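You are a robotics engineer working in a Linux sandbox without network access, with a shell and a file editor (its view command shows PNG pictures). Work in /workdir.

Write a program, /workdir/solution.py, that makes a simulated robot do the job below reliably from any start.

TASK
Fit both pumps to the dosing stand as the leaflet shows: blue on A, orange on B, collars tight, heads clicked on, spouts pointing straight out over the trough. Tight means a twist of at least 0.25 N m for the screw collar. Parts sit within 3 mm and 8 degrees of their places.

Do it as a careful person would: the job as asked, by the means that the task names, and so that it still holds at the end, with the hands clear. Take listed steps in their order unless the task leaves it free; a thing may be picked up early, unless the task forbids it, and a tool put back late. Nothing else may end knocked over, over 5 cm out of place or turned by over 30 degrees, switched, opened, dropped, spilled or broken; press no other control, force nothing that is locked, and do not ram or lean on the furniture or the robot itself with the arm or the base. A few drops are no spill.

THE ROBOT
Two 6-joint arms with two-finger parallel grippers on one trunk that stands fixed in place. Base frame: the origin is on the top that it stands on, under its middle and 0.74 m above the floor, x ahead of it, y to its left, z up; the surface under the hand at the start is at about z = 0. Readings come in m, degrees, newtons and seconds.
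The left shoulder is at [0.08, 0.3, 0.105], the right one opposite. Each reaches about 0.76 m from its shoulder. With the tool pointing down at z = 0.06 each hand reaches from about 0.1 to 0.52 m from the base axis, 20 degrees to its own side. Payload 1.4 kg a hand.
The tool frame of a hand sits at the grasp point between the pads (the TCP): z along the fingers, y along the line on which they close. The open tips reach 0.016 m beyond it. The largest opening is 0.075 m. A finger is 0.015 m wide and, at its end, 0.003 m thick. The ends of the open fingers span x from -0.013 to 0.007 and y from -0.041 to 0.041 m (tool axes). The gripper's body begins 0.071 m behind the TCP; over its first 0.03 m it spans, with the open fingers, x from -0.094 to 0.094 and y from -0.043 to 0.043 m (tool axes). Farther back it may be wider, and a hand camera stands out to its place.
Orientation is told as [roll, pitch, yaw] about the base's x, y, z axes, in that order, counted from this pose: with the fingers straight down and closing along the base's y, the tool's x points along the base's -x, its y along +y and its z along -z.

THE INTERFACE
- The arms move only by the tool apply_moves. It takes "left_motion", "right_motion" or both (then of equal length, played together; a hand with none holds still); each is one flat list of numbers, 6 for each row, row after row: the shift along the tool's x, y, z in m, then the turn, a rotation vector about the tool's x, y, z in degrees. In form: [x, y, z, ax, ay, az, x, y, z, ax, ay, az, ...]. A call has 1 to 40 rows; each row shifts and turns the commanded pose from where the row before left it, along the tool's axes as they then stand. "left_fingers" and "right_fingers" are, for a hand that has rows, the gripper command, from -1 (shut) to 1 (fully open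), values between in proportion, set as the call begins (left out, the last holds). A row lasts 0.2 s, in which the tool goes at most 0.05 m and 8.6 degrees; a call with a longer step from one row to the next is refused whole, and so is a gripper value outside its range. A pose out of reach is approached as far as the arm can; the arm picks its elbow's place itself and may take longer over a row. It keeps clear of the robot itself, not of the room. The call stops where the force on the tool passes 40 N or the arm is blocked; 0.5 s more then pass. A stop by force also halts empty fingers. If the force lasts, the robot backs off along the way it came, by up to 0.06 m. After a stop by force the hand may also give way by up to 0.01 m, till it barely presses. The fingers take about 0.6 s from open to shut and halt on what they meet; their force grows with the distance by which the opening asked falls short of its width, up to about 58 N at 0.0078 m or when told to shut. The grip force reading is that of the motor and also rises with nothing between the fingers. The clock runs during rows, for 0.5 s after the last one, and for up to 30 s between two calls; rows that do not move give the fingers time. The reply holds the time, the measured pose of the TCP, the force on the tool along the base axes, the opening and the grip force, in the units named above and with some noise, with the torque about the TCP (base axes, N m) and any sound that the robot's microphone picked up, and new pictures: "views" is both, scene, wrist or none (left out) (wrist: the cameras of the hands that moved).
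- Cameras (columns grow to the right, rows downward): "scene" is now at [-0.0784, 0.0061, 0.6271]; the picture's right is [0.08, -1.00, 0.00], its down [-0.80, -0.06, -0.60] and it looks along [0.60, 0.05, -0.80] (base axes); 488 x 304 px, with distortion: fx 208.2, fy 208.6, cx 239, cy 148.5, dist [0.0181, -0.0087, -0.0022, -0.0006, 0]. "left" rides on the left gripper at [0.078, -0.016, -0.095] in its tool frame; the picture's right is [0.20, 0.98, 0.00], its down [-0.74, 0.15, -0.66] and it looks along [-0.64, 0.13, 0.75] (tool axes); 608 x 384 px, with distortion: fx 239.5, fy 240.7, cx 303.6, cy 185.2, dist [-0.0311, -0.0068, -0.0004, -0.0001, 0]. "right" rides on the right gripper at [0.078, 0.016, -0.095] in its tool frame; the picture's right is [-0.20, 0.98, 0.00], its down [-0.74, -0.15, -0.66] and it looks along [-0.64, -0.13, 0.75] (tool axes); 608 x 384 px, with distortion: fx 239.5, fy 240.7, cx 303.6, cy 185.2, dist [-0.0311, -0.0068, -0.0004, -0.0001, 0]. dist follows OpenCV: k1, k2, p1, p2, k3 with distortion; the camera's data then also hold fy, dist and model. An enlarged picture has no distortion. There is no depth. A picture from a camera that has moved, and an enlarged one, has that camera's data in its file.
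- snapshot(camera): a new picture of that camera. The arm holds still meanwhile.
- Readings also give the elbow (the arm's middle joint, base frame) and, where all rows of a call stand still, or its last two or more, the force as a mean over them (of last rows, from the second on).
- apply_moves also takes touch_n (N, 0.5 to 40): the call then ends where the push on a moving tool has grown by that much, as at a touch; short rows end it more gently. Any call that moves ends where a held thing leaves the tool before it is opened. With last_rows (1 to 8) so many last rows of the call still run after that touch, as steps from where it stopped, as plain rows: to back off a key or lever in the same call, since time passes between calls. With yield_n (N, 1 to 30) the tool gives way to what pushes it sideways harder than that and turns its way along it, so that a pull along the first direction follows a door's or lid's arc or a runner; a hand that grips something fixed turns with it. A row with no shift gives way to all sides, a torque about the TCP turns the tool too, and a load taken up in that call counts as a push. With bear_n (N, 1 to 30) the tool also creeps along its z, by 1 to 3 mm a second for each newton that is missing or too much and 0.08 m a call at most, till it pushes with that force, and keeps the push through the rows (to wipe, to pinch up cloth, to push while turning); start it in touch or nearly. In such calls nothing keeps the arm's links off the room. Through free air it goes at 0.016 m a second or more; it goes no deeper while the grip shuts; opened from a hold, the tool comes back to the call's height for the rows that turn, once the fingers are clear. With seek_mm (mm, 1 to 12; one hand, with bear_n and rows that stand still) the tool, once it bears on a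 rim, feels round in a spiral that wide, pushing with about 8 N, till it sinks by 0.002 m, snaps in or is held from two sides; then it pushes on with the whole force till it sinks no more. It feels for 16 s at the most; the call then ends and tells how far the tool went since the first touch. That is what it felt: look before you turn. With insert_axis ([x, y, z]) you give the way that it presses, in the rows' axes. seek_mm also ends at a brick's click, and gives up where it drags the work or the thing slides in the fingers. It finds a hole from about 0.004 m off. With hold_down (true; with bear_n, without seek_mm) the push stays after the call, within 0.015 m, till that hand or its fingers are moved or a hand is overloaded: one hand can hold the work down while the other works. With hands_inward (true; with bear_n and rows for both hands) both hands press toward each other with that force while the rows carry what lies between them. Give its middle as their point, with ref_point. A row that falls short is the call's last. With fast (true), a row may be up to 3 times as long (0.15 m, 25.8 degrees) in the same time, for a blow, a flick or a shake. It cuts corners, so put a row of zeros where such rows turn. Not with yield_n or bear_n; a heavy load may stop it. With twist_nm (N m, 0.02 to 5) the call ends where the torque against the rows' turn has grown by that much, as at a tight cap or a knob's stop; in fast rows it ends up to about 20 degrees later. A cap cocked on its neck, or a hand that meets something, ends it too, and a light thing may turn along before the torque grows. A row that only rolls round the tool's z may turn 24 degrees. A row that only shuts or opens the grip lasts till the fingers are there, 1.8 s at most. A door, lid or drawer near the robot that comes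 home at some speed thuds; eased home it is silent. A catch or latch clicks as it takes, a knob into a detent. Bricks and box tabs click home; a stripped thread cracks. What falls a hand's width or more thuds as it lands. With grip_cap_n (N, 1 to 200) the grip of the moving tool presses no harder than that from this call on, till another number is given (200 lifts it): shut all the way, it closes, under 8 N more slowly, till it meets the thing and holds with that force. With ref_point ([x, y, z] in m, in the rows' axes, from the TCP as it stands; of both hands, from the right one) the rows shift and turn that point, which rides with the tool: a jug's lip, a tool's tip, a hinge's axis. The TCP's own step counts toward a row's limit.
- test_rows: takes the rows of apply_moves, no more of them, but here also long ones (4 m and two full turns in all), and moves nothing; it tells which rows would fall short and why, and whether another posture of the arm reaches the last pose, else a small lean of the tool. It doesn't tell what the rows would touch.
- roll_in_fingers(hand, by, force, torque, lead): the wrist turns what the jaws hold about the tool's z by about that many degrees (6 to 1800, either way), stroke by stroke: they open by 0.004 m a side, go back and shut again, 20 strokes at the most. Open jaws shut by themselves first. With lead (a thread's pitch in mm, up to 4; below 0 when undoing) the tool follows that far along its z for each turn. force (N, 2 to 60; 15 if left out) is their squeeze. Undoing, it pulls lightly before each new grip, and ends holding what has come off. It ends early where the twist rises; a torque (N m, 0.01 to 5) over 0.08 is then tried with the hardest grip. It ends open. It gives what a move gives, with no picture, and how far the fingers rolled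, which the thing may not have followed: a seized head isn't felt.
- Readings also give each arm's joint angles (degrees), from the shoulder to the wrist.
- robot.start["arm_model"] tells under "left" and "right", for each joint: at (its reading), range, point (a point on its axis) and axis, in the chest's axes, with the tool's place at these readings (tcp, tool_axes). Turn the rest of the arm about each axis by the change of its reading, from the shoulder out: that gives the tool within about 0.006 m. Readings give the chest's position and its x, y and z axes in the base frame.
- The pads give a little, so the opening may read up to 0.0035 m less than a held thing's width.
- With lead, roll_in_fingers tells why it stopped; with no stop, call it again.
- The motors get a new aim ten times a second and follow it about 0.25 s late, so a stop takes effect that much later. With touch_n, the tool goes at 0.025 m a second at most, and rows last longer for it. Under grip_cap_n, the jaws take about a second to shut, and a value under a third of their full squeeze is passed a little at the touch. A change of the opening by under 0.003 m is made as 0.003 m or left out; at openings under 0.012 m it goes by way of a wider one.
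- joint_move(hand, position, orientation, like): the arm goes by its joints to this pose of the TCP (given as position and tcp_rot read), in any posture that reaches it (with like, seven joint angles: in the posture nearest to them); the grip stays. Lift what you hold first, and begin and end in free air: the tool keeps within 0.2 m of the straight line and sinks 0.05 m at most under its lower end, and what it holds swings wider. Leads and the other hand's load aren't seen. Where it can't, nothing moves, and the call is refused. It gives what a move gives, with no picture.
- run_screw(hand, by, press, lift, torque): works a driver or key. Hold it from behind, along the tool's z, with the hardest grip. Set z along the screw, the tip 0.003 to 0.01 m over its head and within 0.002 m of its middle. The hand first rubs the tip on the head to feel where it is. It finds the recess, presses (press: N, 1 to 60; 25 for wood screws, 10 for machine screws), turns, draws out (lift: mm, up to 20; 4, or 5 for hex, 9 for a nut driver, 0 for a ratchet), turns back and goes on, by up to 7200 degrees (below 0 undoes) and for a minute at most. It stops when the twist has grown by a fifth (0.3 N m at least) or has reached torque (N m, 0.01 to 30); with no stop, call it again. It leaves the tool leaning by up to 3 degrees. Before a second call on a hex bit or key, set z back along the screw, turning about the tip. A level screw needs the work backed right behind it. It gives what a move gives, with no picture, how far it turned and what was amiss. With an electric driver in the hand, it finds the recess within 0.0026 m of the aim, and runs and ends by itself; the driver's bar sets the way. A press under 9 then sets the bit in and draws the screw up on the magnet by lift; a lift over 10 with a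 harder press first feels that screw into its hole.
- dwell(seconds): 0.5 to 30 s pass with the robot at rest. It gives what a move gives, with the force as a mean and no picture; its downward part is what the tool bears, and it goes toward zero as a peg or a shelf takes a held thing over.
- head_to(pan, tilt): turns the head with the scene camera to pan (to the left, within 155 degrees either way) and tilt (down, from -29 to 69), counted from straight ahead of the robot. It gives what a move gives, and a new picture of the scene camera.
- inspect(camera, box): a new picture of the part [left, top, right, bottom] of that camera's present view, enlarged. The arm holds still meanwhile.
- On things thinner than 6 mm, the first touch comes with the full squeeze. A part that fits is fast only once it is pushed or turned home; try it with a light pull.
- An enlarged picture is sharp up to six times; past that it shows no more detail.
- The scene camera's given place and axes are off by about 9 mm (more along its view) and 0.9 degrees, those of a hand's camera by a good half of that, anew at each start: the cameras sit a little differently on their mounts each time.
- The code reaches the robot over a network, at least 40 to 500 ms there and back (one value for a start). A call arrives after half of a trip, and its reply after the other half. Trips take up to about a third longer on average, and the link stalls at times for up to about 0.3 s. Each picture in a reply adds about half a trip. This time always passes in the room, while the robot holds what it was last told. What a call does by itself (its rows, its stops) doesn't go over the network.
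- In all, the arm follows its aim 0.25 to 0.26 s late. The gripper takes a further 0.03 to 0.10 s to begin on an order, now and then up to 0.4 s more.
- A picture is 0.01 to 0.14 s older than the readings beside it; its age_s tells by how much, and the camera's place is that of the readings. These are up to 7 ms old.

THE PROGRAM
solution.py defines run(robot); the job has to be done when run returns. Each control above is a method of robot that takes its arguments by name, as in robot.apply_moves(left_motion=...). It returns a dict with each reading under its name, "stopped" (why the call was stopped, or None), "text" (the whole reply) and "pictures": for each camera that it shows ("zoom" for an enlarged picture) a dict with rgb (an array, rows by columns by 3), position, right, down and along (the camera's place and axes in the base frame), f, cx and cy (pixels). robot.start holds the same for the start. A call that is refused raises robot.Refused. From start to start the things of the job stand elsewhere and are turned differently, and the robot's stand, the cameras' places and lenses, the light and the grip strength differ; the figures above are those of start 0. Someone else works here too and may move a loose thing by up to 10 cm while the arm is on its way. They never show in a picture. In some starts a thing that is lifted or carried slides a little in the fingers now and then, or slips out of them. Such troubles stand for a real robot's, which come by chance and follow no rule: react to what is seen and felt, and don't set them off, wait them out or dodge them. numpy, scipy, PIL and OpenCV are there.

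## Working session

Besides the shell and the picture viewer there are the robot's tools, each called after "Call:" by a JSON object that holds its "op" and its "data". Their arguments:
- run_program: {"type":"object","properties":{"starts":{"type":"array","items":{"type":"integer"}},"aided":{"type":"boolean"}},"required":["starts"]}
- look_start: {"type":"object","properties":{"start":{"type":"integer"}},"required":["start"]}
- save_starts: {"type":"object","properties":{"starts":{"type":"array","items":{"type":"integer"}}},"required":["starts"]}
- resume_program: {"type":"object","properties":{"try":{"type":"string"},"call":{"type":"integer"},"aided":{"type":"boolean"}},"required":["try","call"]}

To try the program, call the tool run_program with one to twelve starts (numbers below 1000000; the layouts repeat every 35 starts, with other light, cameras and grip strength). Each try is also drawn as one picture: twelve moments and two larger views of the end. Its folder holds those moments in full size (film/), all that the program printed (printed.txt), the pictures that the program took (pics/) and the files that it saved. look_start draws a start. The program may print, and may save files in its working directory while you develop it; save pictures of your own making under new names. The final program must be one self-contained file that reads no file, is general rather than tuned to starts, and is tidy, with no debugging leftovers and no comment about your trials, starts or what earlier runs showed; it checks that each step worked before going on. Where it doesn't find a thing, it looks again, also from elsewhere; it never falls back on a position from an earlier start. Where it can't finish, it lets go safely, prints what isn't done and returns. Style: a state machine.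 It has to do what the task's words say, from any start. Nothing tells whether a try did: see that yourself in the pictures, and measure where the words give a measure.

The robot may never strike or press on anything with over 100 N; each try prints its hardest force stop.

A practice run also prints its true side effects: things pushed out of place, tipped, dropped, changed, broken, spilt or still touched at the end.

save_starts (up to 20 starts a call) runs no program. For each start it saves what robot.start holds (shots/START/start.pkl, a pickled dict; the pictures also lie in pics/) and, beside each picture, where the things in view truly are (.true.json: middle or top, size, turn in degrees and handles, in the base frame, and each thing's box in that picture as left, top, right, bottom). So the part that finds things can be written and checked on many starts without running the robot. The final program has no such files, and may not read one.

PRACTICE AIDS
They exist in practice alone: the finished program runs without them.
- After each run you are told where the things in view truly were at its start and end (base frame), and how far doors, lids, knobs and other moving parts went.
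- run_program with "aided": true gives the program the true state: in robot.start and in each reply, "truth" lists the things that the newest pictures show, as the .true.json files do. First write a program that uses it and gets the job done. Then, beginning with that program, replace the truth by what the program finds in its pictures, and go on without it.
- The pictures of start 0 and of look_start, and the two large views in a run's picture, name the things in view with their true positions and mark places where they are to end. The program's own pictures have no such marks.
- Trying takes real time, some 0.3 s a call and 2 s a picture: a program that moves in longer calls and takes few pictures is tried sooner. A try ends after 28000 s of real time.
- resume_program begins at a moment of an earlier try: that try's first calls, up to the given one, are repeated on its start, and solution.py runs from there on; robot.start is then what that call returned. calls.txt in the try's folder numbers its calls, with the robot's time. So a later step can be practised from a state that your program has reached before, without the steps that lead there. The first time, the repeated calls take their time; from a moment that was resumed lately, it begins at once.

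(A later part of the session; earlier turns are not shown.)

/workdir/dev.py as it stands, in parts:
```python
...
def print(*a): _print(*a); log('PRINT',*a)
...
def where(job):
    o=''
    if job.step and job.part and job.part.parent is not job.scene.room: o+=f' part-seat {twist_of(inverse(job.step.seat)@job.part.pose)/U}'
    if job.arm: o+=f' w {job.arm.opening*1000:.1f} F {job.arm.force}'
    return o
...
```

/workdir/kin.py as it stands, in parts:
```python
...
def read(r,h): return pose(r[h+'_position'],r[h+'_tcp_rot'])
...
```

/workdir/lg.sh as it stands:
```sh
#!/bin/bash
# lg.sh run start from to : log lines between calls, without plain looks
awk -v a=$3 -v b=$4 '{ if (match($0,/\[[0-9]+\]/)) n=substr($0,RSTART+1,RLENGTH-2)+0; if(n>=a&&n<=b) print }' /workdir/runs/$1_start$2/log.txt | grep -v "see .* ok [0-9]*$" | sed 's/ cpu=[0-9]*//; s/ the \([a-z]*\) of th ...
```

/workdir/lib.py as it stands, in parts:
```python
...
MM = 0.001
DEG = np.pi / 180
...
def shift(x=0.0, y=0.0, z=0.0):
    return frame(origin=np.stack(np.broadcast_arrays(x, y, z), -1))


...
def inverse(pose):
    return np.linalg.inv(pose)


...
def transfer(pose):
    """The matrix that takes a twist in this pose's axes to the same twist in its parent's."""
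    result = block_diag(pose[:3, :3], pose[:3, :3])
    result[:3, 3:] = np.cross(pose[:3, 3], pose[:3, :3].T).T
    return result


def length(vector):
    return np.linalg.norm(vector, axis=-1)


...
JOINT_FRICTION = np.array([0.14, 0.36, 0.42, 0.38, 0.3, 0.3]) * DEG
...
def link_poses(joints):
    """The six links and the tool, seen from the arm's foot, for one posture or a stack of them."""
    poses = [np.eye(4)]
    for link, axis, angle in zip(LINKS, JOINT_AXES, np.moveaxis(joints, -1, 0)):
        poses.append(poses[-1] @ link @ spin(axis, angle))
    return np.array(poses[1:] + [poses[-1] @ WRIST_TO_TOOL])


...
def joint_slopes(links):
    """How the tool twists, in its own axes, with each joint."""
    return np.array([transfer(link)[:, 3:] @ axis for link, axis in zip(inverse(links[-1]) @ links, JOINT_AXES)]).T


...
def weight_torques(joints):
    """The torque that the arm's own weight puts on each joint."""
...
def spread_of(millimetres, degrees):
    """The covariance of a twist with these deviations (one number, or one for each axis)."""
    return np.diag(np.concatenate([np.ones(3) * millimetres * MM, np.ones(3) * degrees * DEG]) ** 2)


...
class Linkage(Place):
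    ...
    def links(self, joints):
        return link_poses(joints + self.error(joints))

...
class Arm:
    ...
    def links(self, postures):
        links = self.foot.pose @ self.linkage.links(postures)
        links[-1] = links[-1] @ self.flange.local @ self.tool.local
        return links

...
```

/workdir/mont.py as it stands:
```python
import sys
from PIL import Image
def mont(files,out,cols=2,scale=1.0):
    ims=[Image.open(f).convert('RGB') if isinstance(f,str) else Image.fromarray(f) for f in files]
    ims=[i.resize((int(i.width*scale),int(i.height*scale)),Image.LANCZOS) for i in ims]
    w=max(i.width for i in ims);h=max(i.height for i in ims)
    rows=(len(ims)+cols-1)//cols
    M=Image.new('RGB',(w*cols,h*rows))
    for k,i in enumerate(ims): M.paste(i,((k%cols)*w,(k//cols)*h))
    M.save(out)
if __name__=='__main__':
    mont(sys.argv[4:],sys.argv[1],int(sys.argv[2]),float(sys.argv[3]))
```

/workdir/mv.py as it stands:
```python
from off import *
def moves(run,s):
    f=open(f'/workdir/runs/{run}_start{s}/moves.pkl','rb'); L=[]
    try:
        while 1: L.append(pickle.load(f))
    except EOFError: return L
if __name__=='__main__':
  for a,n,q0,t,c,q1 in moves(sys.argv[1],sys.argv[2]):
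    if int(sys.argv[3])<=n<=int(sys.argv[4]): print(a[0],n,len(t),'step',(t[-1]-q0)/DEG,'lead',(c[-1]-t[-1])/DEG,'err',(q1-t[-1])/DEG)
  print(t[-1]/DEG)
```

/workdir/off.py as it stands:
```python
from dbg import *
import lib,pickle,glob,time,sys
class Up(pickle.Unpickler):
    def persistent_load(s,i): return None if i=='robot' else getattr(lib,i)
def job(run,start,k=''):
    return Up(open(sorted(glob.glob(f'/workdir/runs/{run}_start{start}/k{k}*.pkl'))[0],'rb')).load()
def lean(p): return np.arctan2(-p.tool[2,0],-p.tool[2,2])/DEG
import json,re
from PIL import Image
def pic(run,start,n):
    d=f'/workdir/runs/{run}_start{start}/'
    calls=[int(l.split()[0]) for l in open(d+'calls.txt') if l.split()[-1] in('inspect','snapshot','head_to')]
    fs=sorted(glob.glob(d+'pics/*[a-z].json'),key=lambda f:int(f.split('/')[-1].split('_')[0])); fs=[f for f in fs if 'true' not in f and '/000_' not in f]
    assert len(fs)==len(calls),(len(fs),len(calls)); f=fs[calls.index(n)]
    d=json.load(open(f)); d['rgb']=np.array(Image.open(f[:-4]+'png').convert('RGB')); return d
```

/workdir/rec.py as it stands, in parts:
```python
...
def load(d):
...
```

```bash
cd /workdir && python3 - <<'EOF'
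from mv import *
L=load('004')
for n,k,r in L:
    if n=='joint_move': print([l for l in r['text'].split('\n') if not l.startswith(('left_','right_','chest'))]); break
def sgn(q0,t):
    w=np.zeros(6)
    for st in np.diff([q0,*t],axis=0): w=np.clip(w+st/(0.5*DEG),-1,1)
    return w
for s in (0,1,3,9,15,18):
  log=open(f'runs/020_start{s}/log.txt').read()
  stops=[int(x) for x in re.findall(r'\[(\d+)\] apply_moves \{.twist_nm.*(?:ended|stop|twist grew|torque)',log)]
  M=[m for m in moves('020',s) if m[1]<(560 if s==1 else 999)]
  for a in ('left','right'):
    mm=[m for m in M if m[0]==a]; side=1 if a=='left' else -1
    st=[x for x in stops if any(x-12<m[1]<x for m in mm)][:2]
    A=[];y=[];jj=[]
    for _,n,q0,t,c,q1 in mm:
        w=sgn(q0,np.vstack([t[:-1],q1])); links=shift(0.06,0.3*side)@link_poses(q1); J=np.linalg.solve(joint_slopes(links),transfer(inverse(links[-1])@shift(0.3,0,0.12)))
        seg=sum(n>x for x in st); wt=weight_torques(q1)
        for j in range(6):
            if abs(w[j])==1 and np.sign(w[j])==np.sign(sgn(q0,t)[j]):
                row=np.zeros(12+18); row[j]=-w[j]; row[6+j]=wt[j]; row[12+6*seg:18+6*seg]=J[j]*np.array([MM]*3+[DEG]*3)/DEG
                A.append(row); y.append((q1[j]-c[-1][j])/DEG); jj.append(j)
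    A=np.array(A);y=np.array(y);jj=np.array(jj); wgt=np.ones(len(y))
    for _ in range(5):
        x=np.linalg.solve((A.T*wgt)@A+np.diag([1e-3]*6+[1]*6+[1e-3]*18),(A.T*wgt)@y); r=y-A@x; wgt=1/(1+(r/0.15)**2)
    print(s,a[0],len(mm),'fr',x[:6],'g',x[7:11],'rms',np.array([1.48*np.median(abs(r[jj==j])) for j in range(6)]))
    print('     D',*[x[12+6*k:18+6*k].round(1) for k in range(len(st)+1)])
EOF
```

```text
['time_s: 1.7', 'head pan, tilt: [4.3, 52.9]']
0 l 206 fr [0.19 0.37 0.44 0.35 0.22 0.17] g [-0.    0.03  0.1   0.13] rms [0.13 0.17 0.21 0.21 0.17 0.16]
     D [-0.6  0.2 -0.2 -0.1  0.1  0. ] [ 2.1  0.9 -0.2 -0.1 -0.   0.5] [1.1 0.5 0.1 0.1 0.1 1. ]
0 r 70 fr [0.18 0.38 0.34 0.36 0.19 0.12] g [ 0.01  0.02 -0.02  0.02] rms [0.05 0.12 0.26 0.19 0.08 0.07]
     D [-0.4  0.1  0.1 -0.1  0.   0. ]
1 l 104 fr [0.17 0.32 0.32 0.33 0.32 0.22] g [ 0.02 -0.    0.04  0.02] rms [0.13 0.24 0.22 0.22 0.13 0.24]
     D [ 0.2  0.8 -1.2  0.   0.2  0.1] [ 1.9  3.4  1.   0.2 -0.1  0.8]
1 r 128 fr [0.21 0.5  0.42 0.32 0.21 0.29] g [-0.01 -0.05  0.14  0.09] rms [0.15 0.26 0.33 0.32 0.2  0.21]
     D [-2.4 -2.  -3.7 -0.4  0.3 -0.1] [-0.3 -1.  -2.1 -0.3 -0.   0.3]
3 l 99 fr [0.09 0.35 0.37 0.29 0.22 0.2 ] g [-0.03  0.02  0.14  0.06] rms [0.12 0.17 0.22 0.19 0.14 0.31]
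     D [-1.3 -0.1 -1.1  0.1  0.1 -0.1] [-1.4 -0.  -1.   0.2 -0.   0.2]
3 r 133 fr [0.19 0.51 0.4  0.24 0.27 0.16] g [-0.01  0.04 -0.02  0.02] rms [0.09 0.29 0.33 0.25 0.18 0.2 ]
     D [ 0.6 -1.  -1.2 -0.3 -0.1 -0.1] [ 1.1  0.1  0.1 -0.1  0.   0.5]
9 l 90 fr [0.22 0.45 0.45 0.2  0.34 0.26] g [-0.    0.01  0.12  0.01] rms [0.11 0.22 0.23 0.19 0.15 0.22]
     D [-0.4  0.6  1.3 -0.1 -0.1 -0.2] [ 0.9 -0.2 -1.1  0.  -0.1  0.5]
9 r 92 fr [0.09 0.47 0.45 0.32 0.32 0.17] g [0.02 0.03 0.09 0.06] rms [0.15 0.23 0.19 0.21 0.17 0.22]
     D [ 0.4  0.5  0.7 -0.  -0.1 -0. ] [-0.3 -0.3  1.5 -0.1 -0.3  0.3]
15 l 152 fr [-0.02  0.5   0.33  0.24  0.12  0.17] g [ 0.01 -0.01  0.22  0.02] rms [0.1  0.22 0.44 0.41 0.18 0.17]
     D [ 1.4  0.2 -0.1 -0.  -0.1  0. ] [ 1.8  0.9 -1.5  0.4  0.2  0.4]
15 r 105 fr [0.07 0.32 0.42 0.32 0.3  0.13] g [-0.02  0.04  0.09  0.17] rms [0.23 0.18 0.25 0.22 0.31 0.21]
     D [-0.1  0.5  0.4 -0.2 -0.1 -0. ] [-1.  -0.5  0.2 -0.2 -0.2  0.5]
18 l 66 fr [0.14 0.22 0.2  0.2  0.16 0.26] g [-0.03 -0.01 -0.01  0.11] rms [0.07 0.18 0.31 0.31 0.13 0.25]
     D [ 0.2  0.6 -0.6  0.1  0.2 -0. ] [ 0.7  1.1  0.3 -0.1  0.1  0.7]
18 r 175 fr [0.11 0.4  0.4  0.36 0.36 0.17] g [0.   0.02 0.14 0.12] rms [0.24 0.29 0.24 0.27 0.2  0.24]
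     D [ 2.8 -0.7 -0.5 -0.1 -0.1 -0.3] [-1.7  0.5  0.1  0.  -0.2  0.5]
```

```bash
cd /workdir && cat > x4.py <<'EOF'
from mv import *
def sgn(q0,t,sc):
    w=np.zeros(6)
    for st in np.diff([q0,*t],axis=0): w=np.clip(w+st/(sc*DEG),-1,1)
    return w
DATA=[]
for s in (0,1,3,9,15,18):
  log=open(f'runs/020_start{s}/log.txt').read()
  stops=[int(x) for x in re.findall(r'\[(\d+)\] apply_moves \{.twist_nm.*(?:ended|stop|twist grew|torque)',log)]
  M=[m for m in moves('020',s) if m[1]<(560 if s==1 else 999)]
  for a in ('left','right'):
    mm=[m for m in M if m[0]==a]; side=1 if a=='left' else -1
    st=[x for x in stops if any(x-12<m[1]<x for m in mm)][:2]
    DATA.append((s,a,side,mm,st))
if __name__=='__main__':
  for s,a,side,mm,st in DATA:
    for _,n,q0,t,c,q1 in mm:
        r=(q1-c[-1])/DEG
        if abs(r).max()>1.35: print(s,a[0],n,len(t),'r',r.round(1),'q',(q1/DEG).round(0),'tcp',(shift(0.06,0.3*side)@link_poses(q1)[-1])[:3,3].round(2))
EOF
python3 x4.py | sed 's/  */ /g' | awk 'NR%2==0' | head -40
```

```text
0 l 418 38 r [ 1.5 -1.1 1. 0. -0. -0.5] q [75. -7. 93. 72. 0. -2.] tcp [0.13 0.57 0.2 ]
0 l 449 3 r [ 1.1 -1.8 2.3 -1. -0.2 0. ] q [ 31. 31. 97. 75. -24. 62.] tcp [0.36 0.36 0.04]
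0 l 451 1 r [ 0.7 -1.7 2.1 -1. -0.1 0.1] q [ 31. 32. 97. 76. -24. 62.] tcp [0.36 0.36 0.04]
0 l 453 1 r [ 1.1 -1.7 2.3 -1. -0.1 0.1] q [ 31. 32. 96. 76. -24. 62.] tcp [0.36 0.36 0.04]
0 l 455 2 r [ 0.7 -1.7 1. 0.2 -0.5 0.3] q [ 32. 34. 100. 71. -24. 62.] tcp [0.35 0.36 0.02]
0 l 458 1 r [ 1.1 -1.8 2.3 -1.1 -0.5 0. ] q [ 31. 35. 98. 74. -23. 63.] tcp [0.35 0.36 0.02]
0 l 471 35 r [ 1.2 -1.3 1.4 -0.2 -0.2 -0.5] q [74. -5. 92. 73. 1. -2.] tcp [0.13 0.57 0.2 ]
0 l 504 1 r [-0.6 0.7 -0.7 0.8 1.8 1. ] q [-50. -18. 118. 21. -1. -0.] tcp [0.3 0.01 0.21]
0 l 555 35 r [ 1.4 -1.3 1.4 -0.3 -0. -0.4] q [75. -7. 93. 71. -0. -2.] tcp [0.13 0.57 0.2 ]
0 l 584 1 r [-0.4 -0.3 0.5 -0.2 1.4 0.8] q [-51. -18. 121. 18. 1. 1.] tcp [0.3 0.01 0.2 ]
0 l 604 17 r [-0.5 -0.1 -0.6 0.8 -0.5 1.6] q [-61. 3. 119. 70. 22. -21.] tcp [0.22 0.18 0.08]
0 l 609 1 r [-0.4 0.9 -0.9 1.2 -0.8 1.4] q [-59. 5. 122. 65. 23. -23.] tcp [0.22 0.18 0.06]
0 l 611 3 r [-0.5 -0.1 -0.7 1.1 -0.5 1.7] q [-58. 8. 125. 59. 24. -24.] tcp [0.23 0.18 0.04]
0 l 618 32 r [-0.3 -0.5 0.8 -0.4 0.5 1.7] q [-50. -0. 92. 79. -24. 104.] tcp [ 0.18 -0. 0.22]
0 l 626 1 r [-0.1 -0.3 0.4 -0.6 0.6 1.4] q [-50. -0. 93. 79. -23. 105.] tcp [ 0.18 -0. 0.21]
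0 l 639 1 r [-0.3 0.6 -0.9 0.2 0.8 1.5] q [-50. -0. 93. 78. -22. 105.] tcp [ 0.18 -0. 0.21]
0 l 687 40 r [ 1.4 -0.6 0.4 0.4 -0.4 -0.4] q [75. -7. 93. 72. 1. -3.] tcp [0.13 0.57 0.2 ]
1 l 266 2 r [-0.6 -0.3 -0.5 0.9 0.7 1.8] q [-44. -38. 149. 46. 19. 35.] tcp [0.2 0.2 0.05]
1 l 269 1 r [-0.7 0.2 -0. 1. 0.8 1.6] q [-44. -37. 154. 39. 19. 35.] tcp [0.21 0.2 0.03]
1 l 519 3 r [ 0.9 -1.5 0.2 0.4 -0. -0.4] q [ -3. 16. 105. 60. 17. 88.] tcp [0.38 0.29 0.03]
1 r 323 10 r [ 0.3 -1. 1.8 -1. -0.3 -0.4] q [47. 25. 75. 65. 40. 66.] tcp [0.29 0.07 0.13]
1 r 327 1 r [ 0.3 -1. 1.5 -0.7 -0.1 -0.4] q [47. 25. 75. 64. 40. 65.] tcp [0.3 0.06 0.14]
1 r 335 1 r [ 0.3 -0. 1.8 -1.2 0.1 -0.6] q [47. 24. 76. 63. 40. 65.] tcp [0.29 0.06 0.14]
1 r 338 1 r [ 0.3 -0.4 1.8 -0.6 -0.5 -0.4] q [47. 25. 76. 64. 40. 65.] tcp [0.29 0.06 0.13]
1 r 344 10 r [ 0.4 -1. 1.7 -1.1 -0.4 -0.5] q [47. 25. 75. 64. 40. 66.] tcp [0.3 0.07 0.13]
1 r 358 10 r [ 0.2 -1. 1.7 -0.9 -0.5 -0.3] q [47. 26. 75. 64. 40. 66.] tcp [0.3 0.06 0.13]
1 r 362 1 r [-0. -1.4 1.3 -0.7 -0.4 -0.2] q [47. 24. 77. 63. 40. 65.] tcp [0.3 0.06 0.13]
1 r 364 1 r [ 0. -1. 1.5 -0.5 -0.6 -0.2] q [47. 25. 76. 63. 39. 65.] tcp [0.3 0.06 0.13]
1 r 371 10 r [ 0.2 -1. 1.6 -0.9 -0.4 -0.5] q [47. 25. 76. 64. 40. 66.] tcp [0.29 0.06 0.13]
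1 r 382 1 r [ 0.3 -0.9 1.6 -0.2 0.1 -0.1] q [47. 25. 77. 63. 40. 65.] tcp [0.29 0.06 0.13]
1 r 401 10 r [ 0.3 -1. 1.5 -0.8 -0.4 -0.5] q [47. 25. 76. 63. 40. 66.] tcp [0.29 0.07 0.13]
1 r 404 1 r [ 0.2 -1.2 1.4 -0.6 0.1 -0.3] q [47. 24. 77. 63. 40. 65.] tcp [0.3 0.06 0.13]
1 r 412 1 r [ 0.5 0.2 1.4 -0.9 -0.1 -0.2] q [47. 24. 78. 62. 39. 65.] tcp [0.29 0.06 0.13]
1 r 443 20 r [-0. -1.2 1.5 0.1 0.4 0.5] q [73. 4. 84. 58. -0. -7.] tcp [0.16 0.07 0.21]
3 l 482 15 r [-0.3 -1.6 2.1 -0.8 0.4 0.6] q [-10. 34. 70. 75. -4. -21.] tcp [0.44 0.24 0.08]
3 l 491 1 r [-0. -1.1 1.6 -0.6 0.2 0.2] q [-10. 35. 79. 66. -4. -21.] tcp [0.44 0.24 0.03]
3 r 94 1 r [-0. 0.5 -1.2 1.7 0.1 0.6] q [47. 2. 97. 19. 1. 3.] tcp [0.38 0.05 0.24]
3 r 338 9 r [ 0.1 -1.1 1.5 -1. -0.5 -0.2] q [39. 32. 67. 60. 37. 59.] tcp [0.38 0.05 0.12]
3 r 405 26 r [ 1.4 0.2 -0.2 -0.3 -0. -0.1] q [-71. -6. 93. 74. 2. 3.] tcp [ 0.15 -0.55 0.2 ]
3 r 570 1 r [-0. 1.1 -1.4 0.9 0.1 0.7] q [44. 34. 45. 73. 16. 27.] tcp [0.38 0.05 0.2 ]
```

```bash
cd /workdir && cat > x5.py <<'EOF'
from x4 import *
U=np.array([MM]*3+[DEG]*3)
PRE=[]
for s,a,side,mm,st in DATA:
    L=[]
    for _,n,q0,t,c,q1 in mm:
        links=shift(0.06,0.3*side)@link_poses(t[-1]); J=joint_slopes(links)
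        L.append((n,q0,t,np.rint(sgn(q0,t,0.08)),sgn(q0,t,0.5),J,np.linalg.solve(J,transfer(inverse(links[-1]))),weight_torques(t[-1]),q1-c[-1],links[-1],q1-t[-1]))
    PRE.append((L,st))
def score(E):
    E=np.array(E); return 'long %.2f/%.2f short %.2f/%.2f'%tuple(f(E[E[:,0]==k,1]) for k in (1,0) for f in (np.mean,lambda x:np.percentile(x,95)))
def err(J,e): return length((J@e)[:3]*(1,1,0.6))*1000
print('now',score([(abs(m[2][-1]-m[1]).max()>20*DEG,err(m[5],m[10])) for L,_ in PRE for m in L]))
def kal(p,show=False):
    E=[]; X=[]
    for L,st in PRE:
        x=np.concatenate([p['f0']*JOINT_FRICTION,np.ones(6)*p['h0']*DEG,np.array([0,0.1,1,0.6,0.6,0])*p['g0']*DEG,np.zeros(18),np.ones(6)*p['b0']*DEG])
        loc=np.diag(np.concatenate([np.ones(6)*p['lo'],np.ones(6)*p['lf']])*DEG)**2
        P=block_diag(np.diag(np.concatenate([np.ones(6)*p['f'],np.ones(6)*p['h'],np.ones(6)*p['g']])*DEG)**2,loc,transfer(L[0][9])@spread_of(p['d0'],p['d0']*0.15)@transfer(L[0][9]).T,np.eye(6)*(p['b']*DEG)**2)
        seg=0; last=None
        for n,q0,t,w,w2,J,JD,wt,r,T,_ in L:
            if sum(n>z for z in st)>seg:
                seg+=1; x[30:36]=0; P[30:36]=0; P[:,30:36]=0; P[30:36,30:36]=transfer(last)@spread_of(p['d1'],p['d2'])@transfer(last).T
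            last=T
            k=np.exp(-length(t[-1]-q0)*p['dec']); x[18:30]*=k; P[18:30]*=k; P[:,18:30]*=k; P[18:30,18:30]+=loc*(1-k*k+p['q'])
            H=np.hstack([np.diag(-w),np.diag(-w*abs(wt)),np.diag(wt),np.eye(6),np.diag(-w),JD,np.diag(-w2)])
            e=r-H@x; E.append((abs(t[-1]-q0).max()>20*DEG,err(J,e*abs(w))))
            R=np.diag((np.where(w!=0,p['n'],p['n0'])*DEG)**2)
            K=P@H.T@inverse(H@P@H.T+R); x=x+K@np.clip(e,-p['c']*DEG,p['c']*DEG); P=P-K@H@P
        X.append(x)
    if show: print(score(E)); print((np.mean(X,0)/DEG).reshape(-1,6)[[0,1,2,6]]); print((np.std(X,0)/DEG).reshape(-1,6)[[0,1,2,6]])
    return np.sqrt(np.mean([e[1]**2 for e in E]))
p=dict(f0=0.8,h0=0.01,g0=0.08,f=0.1,h=0.02,g=0.05,lo=0.2,lf=0.1,d0=0.7,d1=1.5,d2=0.5,dec=1,q=0.01,n=0.15,n0=0.4,c=1,b=0.05,b0=0.02)
best=kal(p,True)
for it in range(2):
  for k in p:
    for m in (0.5,2):
        q={**p,k:p[k]*m}; v=kal(q)
        if v<best-0.003: best=v; p=q; break
print(p); kal(p,True)
for k in (('h','h0'),('g','g0'),('b','b0'),('lf',),('lo',),('d0','d1','d2')): print(k,'%.3f'%kal({**p,**{a:1e-4 for a in k}}),'%.3f'%best)
EOF
time python3 x5.py
```

```text
now long 1.91/5.26 short 1.57/3.48
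long 1.54/3.18 short 1.22/2.65
[[ 0.11  0.21  0.31  0.24  0.22  0.19]
 [ 0.01  0.04  0.01  0.02  0.01  0.01]
 [ 0.    0.    0.02  0.06  0.06 -0.  ]
 [ 0.05  0.05  0.08  0.08  0.05  0.06]]
[[0.02 0.04 0.03 0.04 0.04 0.03]
 [0.   0.01 0.   0.   0.   0.  ]
 [0.   0.01 0.02 0.02 0.01 0.  ]
 [0.02 0.02 0.04 0.02 0.03 0.02]]
{'f0': 0.4, 'h0': 0.02, 'g0': 0.04, 'f': 0.025, 'h': 0.02, 'g': 0.025, 'lo': 0.2, 'lf': 0.05, 'd0': 0.7, 'd1': 1.5, 'd2': 0.5, 'dec': 1, 'q': 0.01, 'n': 0.15, 'n0': 0.2, 'c': 1, 'b': 0.05, 'b0': 0.02}
long 1.46/3.03 short 1.16/2.47
[[ 0.07  0.14  0.17  0.17  0.15  0.14]
 [ 0.02  0.05  0.03  0.04  0.03  0.02]
 [ 0.    0.    0.02  0.03  0.03 -0.  ]
 [ 0.07  0.05  0.08  0.12  0.1   0.1 ]]
[[0.01 0.01 0.   0.01 0.02 0.01]
 [0.   0.01 0.01 0.01 0.   0.  ]
 [0.   0.01 0.02 0.01 0.   0.  ]
 [0.02 0.02 0.04 0.02 0.03 0.02]]
('h', 'h0') 1.799 1.569
('g', 'g0') 1.607 1.569
('b', 'b0') 1.592 1.569
('lf',) 1.583 1.569
('lo',) 1.749 1.569
('d0', 'd1', 'd2') 1.832 1.569
real	0m8.538s
user	0m8.329s
sys	0m0.050s
```

```bash
cd /workdir && sed -n 45,177p src/35_finder.py; cat x2.py; grep "^pull" runs/020_start15/log.txt | tail -4 | sed 's/  */ /g' | cut -c1-150; python3 - <<'EOF'
import json,glob
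for s in range(20):
    d=json.load(open(f'shots/{s}/pics/000_scene.true.json'))
    print(s,[t['tilt'] for t in d['things'] if 'barrel' in t['name']],[t['tilt'] for t in d['things'] if 'head' in t['name']],[t['tilt'] for t in d['things'] if 'collar' in t['name']],[(t['centre'][:2],t['yaw']) for t in d['things'] if 'stand' in t['name']][0],end='; ')
EOF
```

```text
        self.score, self.pose, self.covariance = score, pose, covariance


class Search:
    """Looks for loose parts in one view, among the known bodies (shape, pose) that may hide them."""

    def __init__(self, view, known, ground):
        self.view, self.ground = view, ground
        self.to_camera = inverse(view.pose)
        self.known = [(shape, self.to_camera @ pose) for shape, pose in known]
        rows, columns = np.mgrid[0:view.height:4, 0:view.width:4]
        spots = view.ground(np.stack([columns, rows], -1).reshape(-1, 2) + 1.5, 0.021)
        size = (view.width, view.height)
        blocked = view.hidden(carry(self.to_camera, spots), self.known).reshape(rows.shape)
        self.blocked = cv2.resize(blocked.astype(np.float32), size) > 0.5
        nearby = (spots[:, 0] > 0.0) & (spots[:, 0] < 0.7) & (np.abs(spots[:, 1]) < 0.66)
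        self.open = (cv2.resize(nearby.reshape(rows.shape).astype(np.float32), size) > 0.5) & ~self.blocked
        logs = np.log(view.rgb + 10)
        redness, blueness = logs[..., 0] - logs[..., 1], logs[..., 2] - logs[..., 0]
        table = self.open if self.open.sum() > 100 else np.ones_like(self.open)
        self.masks = {ORANGE: redness > np.clip(np.percentile(redness[table], 80) + 0.2, 0.36, 0.56),
                      BLUE: blueness > np.clip(np.percentile(blueness[table], 90) + 0.25, 0.3, 0.5)}

    def scale(self, point):
        """Pixels for a metre at that point of the room."""
        return self.view.focal[0] / max(carry(self.to_camera, point)[2], 0.03)

    def patches(self, paint):
        """Where something of this paint shows: a pixel and a mask (none for black) for each place."""
        if paint == BLACK:
            return [(pixel, None) for pixel in self.dark_spots()]
        mask = cv2.morphologyEx(self.masks[paint].astype(np.uint8), cv2.MORPH_CLOSE, np.ones((3, 3), np.uint8))
        count, labels, stats, middles = cv2.connectedComponentsWithStats(mask)
        seen = np.bincount(labels[self.open], minlength=count)
        found = []
        for k in np.argsort(-seen[1:])[:8] + 1:
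            area = seen[k] / self.scale(self.view.ground(middles[k], 0.02)) ** 2
            if area > (7 * MM) ** 2 and seen[k] > max(12, 0.25 * stats[k, cv2.CC_STAT_AREA]):
                found.append((middles[k], labels == k))
        return found

    def dark_spots(self):
        """The pixels where a collar's width of the table is darker than all round it."""
        spots = grid(np.arange(0.0, 0.7, 0.003), np.arange(-0.66, 0.66, 0.003), [0.02])
        points = carry(self.to_camera, spots).reshape(len(np.unique(spots[:, 0])), -1, 3)
        pixels = self.view.pixels(points)
        valid = (self.view.within(pixels) & (points[..., 2] > 0.03) & sample(self.open, pixels)).astype(np.float32)
        dark = sample(self.view.contrasts(1.0)[..., BLACK], pixels)
        away = length(grid(*[np.arange(-13, 14) * 3.0] * 2)).reshape(27, 27)
        shares, means = [], []
        for area in (away < 21, (away > 28) & (away < 39)):
            shares.append(cv2.filter2D(valid, -1, area / area.sum()))
            means.append(cv2.filter2D(dark * valid, -1, area / area.sum()) / np.maximum(shares[-1], 0.01))
        depth = (means[0] - means[1]) * (shares[0] > 0.45) * (shares[1] > 0.3)
        peaks = (depth >= cv2.dilate(depth, np.ones((15, 15), np.uint8))) & (depth > 0.45)
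        return pixels[peaks][np.argsort(-depth[peaks])[:5]]

    def resting(self, kind, rotation, pixel):
        """The pose in which a part, so turned, shows at that pixel and lies on what is under it."""
        offsets = (kind.shape.points[::9] - kind.anchor) @ rotation.T
        lowest = self.view.ground(pixel, -offsets[:, 2].min())
        upward = (self.view.pose[:3, 3] - lowest) / (self.view.pose[2, 3] - lowest[2])
        spots = lowest + np.linspace(0, BOARD_TOP, 9)[:, None] * upward
        points = spots[:, None] + offsets
        free = (points[..., 2] - self.ground(points)).min(1) > -0.6 * MM
        return frame(rotation, spots[free.argmax()] - rotation @ kind.anchor)

    def guesses(self, kind, pixel):
        """The likeliest poses of a part near that pixel, for each way it may lie."""
        step = max(3 * MM * self.scale(self.view.ground(pixel, 0.02)), 1.5)
        shifts = grid(*[np.arange(-5, 6) * step] * 2)
        for rest, count, oddness in kind.rests:
            height = BOARD_TOP / 2 - ((kind.shape.corners - kind.anchor) @ rest.T)[:, 2].min()
            spot = self.view.ground(pixel, height)
            trials = []
            for yaw in np.arange(count) * 2 * np.pi / count:
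                rotation = turn(EZ * yaw) @ rest
                pose = self.to_camera @ frame(rotation, spot - rotation @ kind.anchor)
                pixels, normals, paints = outline_of(self.view, kind.shape, pose)
                pixels = pixels + shifts[:, None]
                steps = self.view.step_across(pixels, normals, paints, round(max(step, 2.0)))
                scores = np.where(sample(self.blocked, pixels), 0.35, steps).mean(1)
                trials.append((scores.max(), rotation, pixel + shifts[scores.argmax()]))
            scores = np.array([trial[0] for trial in trials])
            peaks = (scores >= np.roll(scores, 1)) & (scores >= np.roll(scores, -1)) & (scores > 0.15)
            for k in [k for k in np.argsort(-scores) if peaks[k]][:2]:
                yield self.resting(kind, *trials[k][1:]), oddness

    def settle(self, kind, pose, reach):
        """Fits a part that lies about so; its height stays close to the one at which it rests."""
        spread = np.zeros((6, 6))
        spread[:3, :3] = pose[:3, :3].T * (0.01, 0.01, 0.002)
        spread[3:, 3:] = np.eye(3) * 0.25
        spread[:3, 3:] = np.cross(kind.anchor, spread[3:, 3:]).T
        return Fit(self.view, [(kind.shape, self.to_camera @ pose)], self.known, spread @ spread.T,
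                   narrowing(reach * self.scale(pose[:3, 3]), 3.0))

    def blackness(self, filled):
        """The share of these pixels that is far darker than the table about them."""
        about = cv2.dilate(filled.astype(np.uint8), np.ones((int(np.sqrt(filled.sum())) | 1,) * 2, np.uint8)) > 0
        inside, about = filled & self.open, about & ~filled & self.open
        if not inside.any() or not about.any():
            return 0.0
        light = self.view.rgb.max(2)
        return (light[inside] < 0.58 * np.percentile(light[about], 65)).mean()

    def rate(self, kind, fit, patch):
        edges = fit.edges[0]
        if len(edges.points) < 15:
            return 0.0
        filled = self.view.cover([(kind.shape, fit.poses[0])])
        outer = edges.outline & ~sample(filled, edges.pixels + 2.5 * edges.normals)
        sharp = self.view.step_across(edges.pixels[outer], edges.normals[outer], edges.paint[outer], 2)
        score = 0.5 * sharp.sum() / (outer.sum() + 2) + 0.5 * fit.support[0]
        if patch is None:
            score *= self.blackness(filled)
        else:
            filled = cv2.dilate(filled.astype(np.uint8), np.ones((3, 3), np.uint8)) > 0
            score *= (patch & filled & self.open).sum() / (patch & self.open).sum()
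        return score * (0.7 + 0.3 * min(1.0, 1.3 * len(edges.points) / edges.expected))

    def sighting(self, kind, pixel, patch):
        """The pose of a part of this kind that best explains a patch, if any."""
        trials = []
        for pose, oddness in self.guesses(kind, pixel):
            fit = self.settle(kind, pose, 7 * MM)
            trials.append((self.rate(kind, fit, patch) - oddness, fit))
        if not trials:
            return None
        score, fit = max(trials, key=lambda trial: trial[0])
        pixel = self.view.pixels(carry(fit.poses[0], kind.anchor))
        fit = self.settle(kind, self.resting(kind, (self.view.pose @ fit.poses[0])[:3, :3], pixel), 0)
        return Sighting(score, self.view.pose @ fit.poses[0], fit.covariance)
from off import *
from multiprocessing import Pool
def f(s):
    j=job(sys.argv[1],s); out=[f'== {s} missing {[p.name for p in j.scene.missing_parts()]}']
    for step in j.steps:
        t=time.process_time()
        try: st=j.choose().__name__
        except Setback as e: st=str(e)
        if st=='approach':
            p=j.plan; se=j.planner.seatings(j.part,step); d=j.planner.direct(j.part,postures_of(j.part),se)
            o=f'{j.part.name}: {p.arm.name[0]} {p.cost:.1f} z{p.grips.middle[2,3]*1000:.0f} l{lean(p):.0f}'
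            if not d or abs(d.cost-p.cost)>1e-3:
                c,_,h,r=j.planner.aside(j.part,[p],se); o+=f' ASIDE {c:.1f} up{r[2,2] if r is not None else 9:.1f} (direct {d.cost if d else -1:.1f})'
            out.append(o+f' {time.process_time()-t:.0f}s')
        else: out.append(f'{step}: {st}'); j.part=[c for c in step.choices if c.parent is j.scene.room][0]
        j.part.put(step.base,step.local,spread_of(1,1)); j.part.known=True; step.done=True
        if step.name=='collar':
            try: a,tools=j.planner.stroke(j.part,step); out[-1]+=f' stroke {a.name[0]}{len(tools)-1}'
            except Setback: out[-1]+=' NO STROKE'
    return ' | '.join(out)
if __name__=='__main__':
    for o in Pool(2).map(f,[int(a) for a in sys.argv[2:]]): print(o)
pull 0 part-seat [-0.4 -2.1 2.3 -1. -1.1 -0.5] w 28.6 F [-0.7 1.6 -1.5] seen part-seat [ 0.5 -1.6 2. -0.6 0.2 0.2] w 28.6 F [-0.7 1.6 -1.5]
pull -3 part-seat [-0.3 -1.8 0.9 -0.6 0. 0. ] w 28.6 F [ 5.8 5.1 -2.8] seen part-seat [ 0.4 -1.6 1.8 -0.6 0.3 0.3] w 28.6 F [ 5.8 5.1 -2.8]
pull -6 part-seat [-0.7 -1.9 0.4 -0.4 0.2 0.3] w 28.6 F [ 5.3 6.6 -9.5] seen part-seat [ 0.4 -1.5 1.1 -0.1 0.2 0.5] w 28.6 F [ 5.3 6.6 -9.5]
pull 0 part-seat [-0. -2.2 -0.9 0.1 0.5 0.7] w 28.6 F [-0.6 0.3 -1.3] seen part-seat [ 0.3 -1.2 1. 1. 0.2 0.7] w 28.6 F [-0.6 0.3 -1.3]
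0 [83, 83] [16, 0] [0, 16] ([0.237, -0.02], 2.0); 1 [83, 83] [0, 11] [0, 0] ([0.233, 0.037], 0.0); 2 [83, 83] [0, 0] [0, 15] ([0.23, 0.006], -166.0); 3 [83, 97] [0, 0] [0, 0] ([0.309, 0.039], -9.0); 4 [89, 83] [0, 0] [15, 20] ([0.306, -0.005], -157.0); 5 [78, 83] [13, 83] [0, 0] ([0.289, -0.048], -179.0); 6 [83, 83] [0, 0] [0, 0] ([0.202, -0.019], -12.0); 7 [83, 99] [0, 0] [0, 0] ([0.259, 0.015], 1.0); 8 [83, 83] [0, 0] [0, 0] ([0.355, -0.027], -88.0); 9 [3, 83] [0, 11] [0, 0] ([0.319, -0.065], 28.0); 10 [83, 83] [0, 0] [0, 15] ([0.262, -0.027], -4.0); 11 [83, 83] [0, 0] [0, 11] ([0.272, -0.026], 170.0); 12 [83, 83] [0, 0] [0, 0] ([0.27, 0.008], -2.0); 13 [78, 83] [11, 0] [18, 0] ([0.237, -0.076], 16.0); 14 [83, 78] [3, 0] [0, 0] ([0.336, -0.032], -90.0); 15 [83, 83] [0, 83] [0, 0] ([0.278, -0.031], -162.0); 16 [78, 83] [0, 22] [0, 0] ([0.334, 0.0], -175.0); 17 [83, 83] [0, 0] [0, 14] ([0.347, 0.023], -95.0); 18 [83, 78] [0, 17] [0, 0] ([0.294, -0.146], -161.0); 19 [83, 96] [0, 0] [0, 13] ([0.275, 0.023], 150.0); 
```

```bash
cd /workdir && grep -n "heard\|out of reach" runs/020_start15/log.txt | cut -c1-330 | tail -5; cat runs/020_start{0,3,9,15,18}/log.txt | grep -o "heard: .*" | sort | uniq -c; grep -h "out of reach" runs/020_start{0,3,9,18}/log.txt | cut -c1-220 | head -5; rm -f v/a.png; python3 mont.py v/a.png 2 0.6 runs/020_start15/o606.jpg runs/020_start15/o623.jpg runs/020_start15/o636.jpg runs/020_start15/o640.jpg
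```

```text
316:   [553] apply_moves {} heard: snap
357:   [612] apply_moves {} right hand out of reach, approached as far as the arm can: row 2 (row 2: the arm would meet the robot's body; short by 0.004 m and 1.0 degrees) | heard: snap
     10 heard: snap
```

View /workdir/v/a.png

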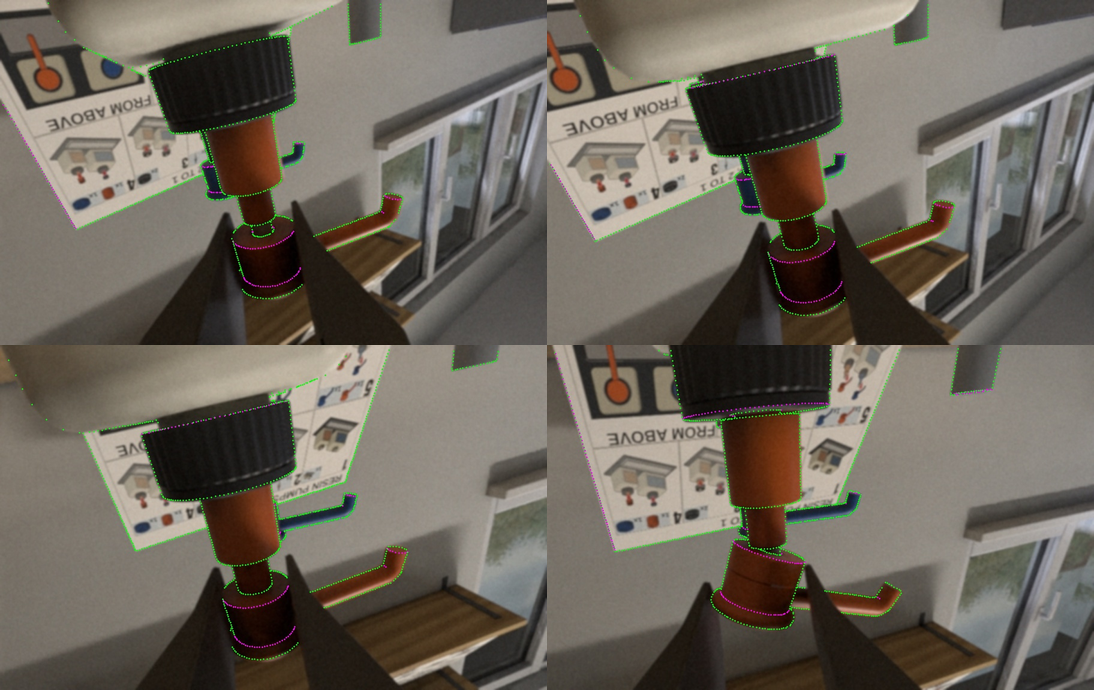

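```bash
cd /workdir && ./lg.sh 020 0 620 731 110 | grep -v "see \|^pull"; grep -h -A1 "twist_nm" runs/020_start{0,3,9,15,18}/log.txt | grep -v "^--" | sed 's/  */ /g; s/ cpu=[0-9]*//; s/the collar of the//' | cut -c1-190 | head -8;  for s in 0 3 9 15 18; do grep "SCREW\|TIGHTEN" runs/020_start$s/log.txt | sed 's/.*part-seat \[ *//' | awk '{printf("%s ",$3)} END{print ""}'; done
```

```text
[620] t=1110 FIT_HEAD blue head ps [5.3 -0.1 21.5 0.4 -1.6 -0. ] w 34.1 F [-3.5 1.9 -2.5]
 [630] settle x6 tol 0.5 [0.5 -0.4 -0.3] F [-2. 3.2 -3.6]
 [631] felt miss [1.7 -3. 4.3] ps [3.9 2. 9.3 0.8 -1.6 0.1] w 33.8 F [2.7 -2.1 2.9]
 [636] felt miss [-0.3 -0.7 1.8] ps [0.8 -0.5 15.8 -0.4 -0.3 0.2] w 33.8 F [-2.1 2.4 -3.2]
 [644] settle x6 tol 0.5 [0.3 0.4 1.1] F [-0.4 0.3 -2.7]
 [645] felt miss [1.2 -1.3 4.4] ps [1.9 1.6 9.4 0.9 -1.1 -0. ] w 33.8 F [2.5 -1.5 3.9]
 [650] felt miss [-1.8 -0.1 1.6] ps [0.3 -2.1 15.6 -0.6 -0.5 0. ] w 33.8 F [-1.1 3.9 -2.5]
 [660] settle x7 tol 0.5 [-0.4 0.5 -0.5] F [-0.8 1. -0.3]
 [661] felt miss [-0.9 1. 2.8] ps [-0.9 0.4 7.8 0.1 -0.2 -0.1] w 33.8 F [1.6 -1.4 3.1]
[665] t=1154 PRESS blue head ps [0.3 0.8 5.4 0.3 0.1 -0.2] w 33.8 F [-0.8 1.4 8.7]
push 13 ps [-1.6 0.6 2.8 0.2 0.4 -0.3] w 33.8 F [-0.4 0.3 14.7]
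push 16 ps [-1.6 0.2 1.9 0.3 0.4 -0.2] w 33.8 F [0.2 0.7 16.1]
 [668] apply_moves {} heard: snap
push 19 ps [-2.1 0.2 -2. 0. 0.9 -0.2] w 33.8 F [-0.1 0.3 16.7]
[680] t=1169 RELEASE blue head ps [0.3 0.5 -0. -0.1 -0.1 -0.2] w 33.8 F [1.6 0.8 0.8]
[685] t=1174 CHOOSE blue head ps [0.1 -0.1 0.6 -1.4 0.7 0.6] w 45.8 F [-3.9 4. -5.8]
[685] t=1174 APPROACH orange head w 36.4 F [1.6 -1.9 1.9]
 plan right cost 0.0 at [0. 0. 20.] lean 24
[691] t=1193 GRASP orange head w 46.3 F [2.3 0.6 0.9]
[696] t=1198 CARRY orange head ps [327.1 85.4 -112.5 -0.8 -0.8 -91.8] w 34.6 F [0.7 -0.8 -2.1]
[699] t=1205 FIT_HEAD orange head ps [-0.8 0.2 21. 0.4 0.2 0. ] w 34.6 F [0.8 -1. 0.4]
 [709] settle x6 tol 0.5 [-0.4 0.7 -0.6] F [-1.2 -0.8 -0.3]
 [710] felt miss [1. 0.8 5. ] ps [-1. 1.2 10. 0.5 0.5 0.1] w 34.1 F [1.8 2.7 4.3]
 [715] felt miss [-1.4 -1.1 2.5] ps [0.9 -1.3 16.5 0.3 0.3 0. ] w 34.1 F [-1.2 -2.7 -1.5]
 [723] settle x5 tol 0.5 [0.1 -0. 0.6] F [0.9 1.9 2.5]
 [724] felt miss [0. -0.8 3.3] ps [0.8 0.1 8.3 0.3 -0.1 -0.1] w 34.1 F [2.7 2.4 3.4]
[728] t=1232 PRESS orange head ps [-0.1 0.5 6.8 -0.1 -1.4 -0.2] w 34.1 F [-4.6 -3.3 5.3]
push 13 ps [1.2 0.4 3.9 0.2 -0.3 -0.2] w 34.1 F [-2.2 -2.9 12.7]
 [730] apply_moves {} heard: snap
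push 16 ps [1.4 0.5 -0.1 -0. -0.6 -0.4] w 34.1 F [-2.4 -1.6 13.8]
 [275] apply_moves {'twist_nm': 0.25} stopped in row 26 (left hand): the torque grew by the amount asked
[275] t=555 TIGHTEN  blue pump part-seat [-0.6 0.1 0.1 -0.1 -0.4 0. ] w 46.8 F [ 0.6 -0.6 2. ]
 [406] apply_moves {'twist_nm': 0.25} stopped in row 3 (left hand): the torque grew by the amount asked
[406] t=824 TIGHTEN  orange pump part-seat [ 0.3 -0.8 0.6 0.1 -0.5 0. ] w 47.1 F [-0.4 1.5 -1. ]
 [220] apply_moves {'twist_nm': 0.25} stopped in row 30 (left hand): the torque grew by the amount asked
[220] t=496 TIGHTEN  blue pump part-seat [ 0.3 0.2 1.6 -0. -0.4 0. ] w 46.6 F [ 1.7 -0.4 0.9]
 [384] apply_moves {'twist_nm': 0.25} stopped in row 18 (right hand): the torque grew by the amount asked
[384] t=828 TIGHTEN  orange pump part-seat [ 0.4 0.1 1. -0.3 0.5 -0. ] w 46.6 F [ 0.6 0.5 -0.3]
8.6 8.5 7.7 6.8 5.9 5.1 4.2 3.4 2.6 2. 1. 0.1 9.4 9.4 8.8 7.9 7.1 6.4 5.7 4.9 4.2 3.4 2.7 2. 1.3 0.6 
9.5 9.5 8.7 7.8 6.9 6. 5.2 4.3 3.3 2.7 1.6 9.6 9.5 8.8 8.2 7.5 6.9 6.3 5.6 5. 4.3 3.6 3. 2.3 1.7 1. 
9.5 9.5 8.6 7.6 6.6 5.6 4.6 3.7 2.8 1.7 0.7 9.1 9.4 8.7 7.8 7.1 6.2 5.4 4.6 3.8 3. 2.1 1.3 
9.4 9.6 8.8 8.1 7.4 6.7 5.9 5.2 4.4 3.7 2.9 2.2 1.4 0.7 9.6 8.9 8. 7.7 6.3 5.5 4.5 4. 2.8 1.9 1.4 
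9.1 9.9 8.4 7.7 7. 6.4 5.7 4.7 4.1 3.4 2.8 1.8 1.2 0.3 9.5 9.2 8.4 7.6 6.7 5.8 5.1 4.2 3.4 2.5 1.6 0.9 
```

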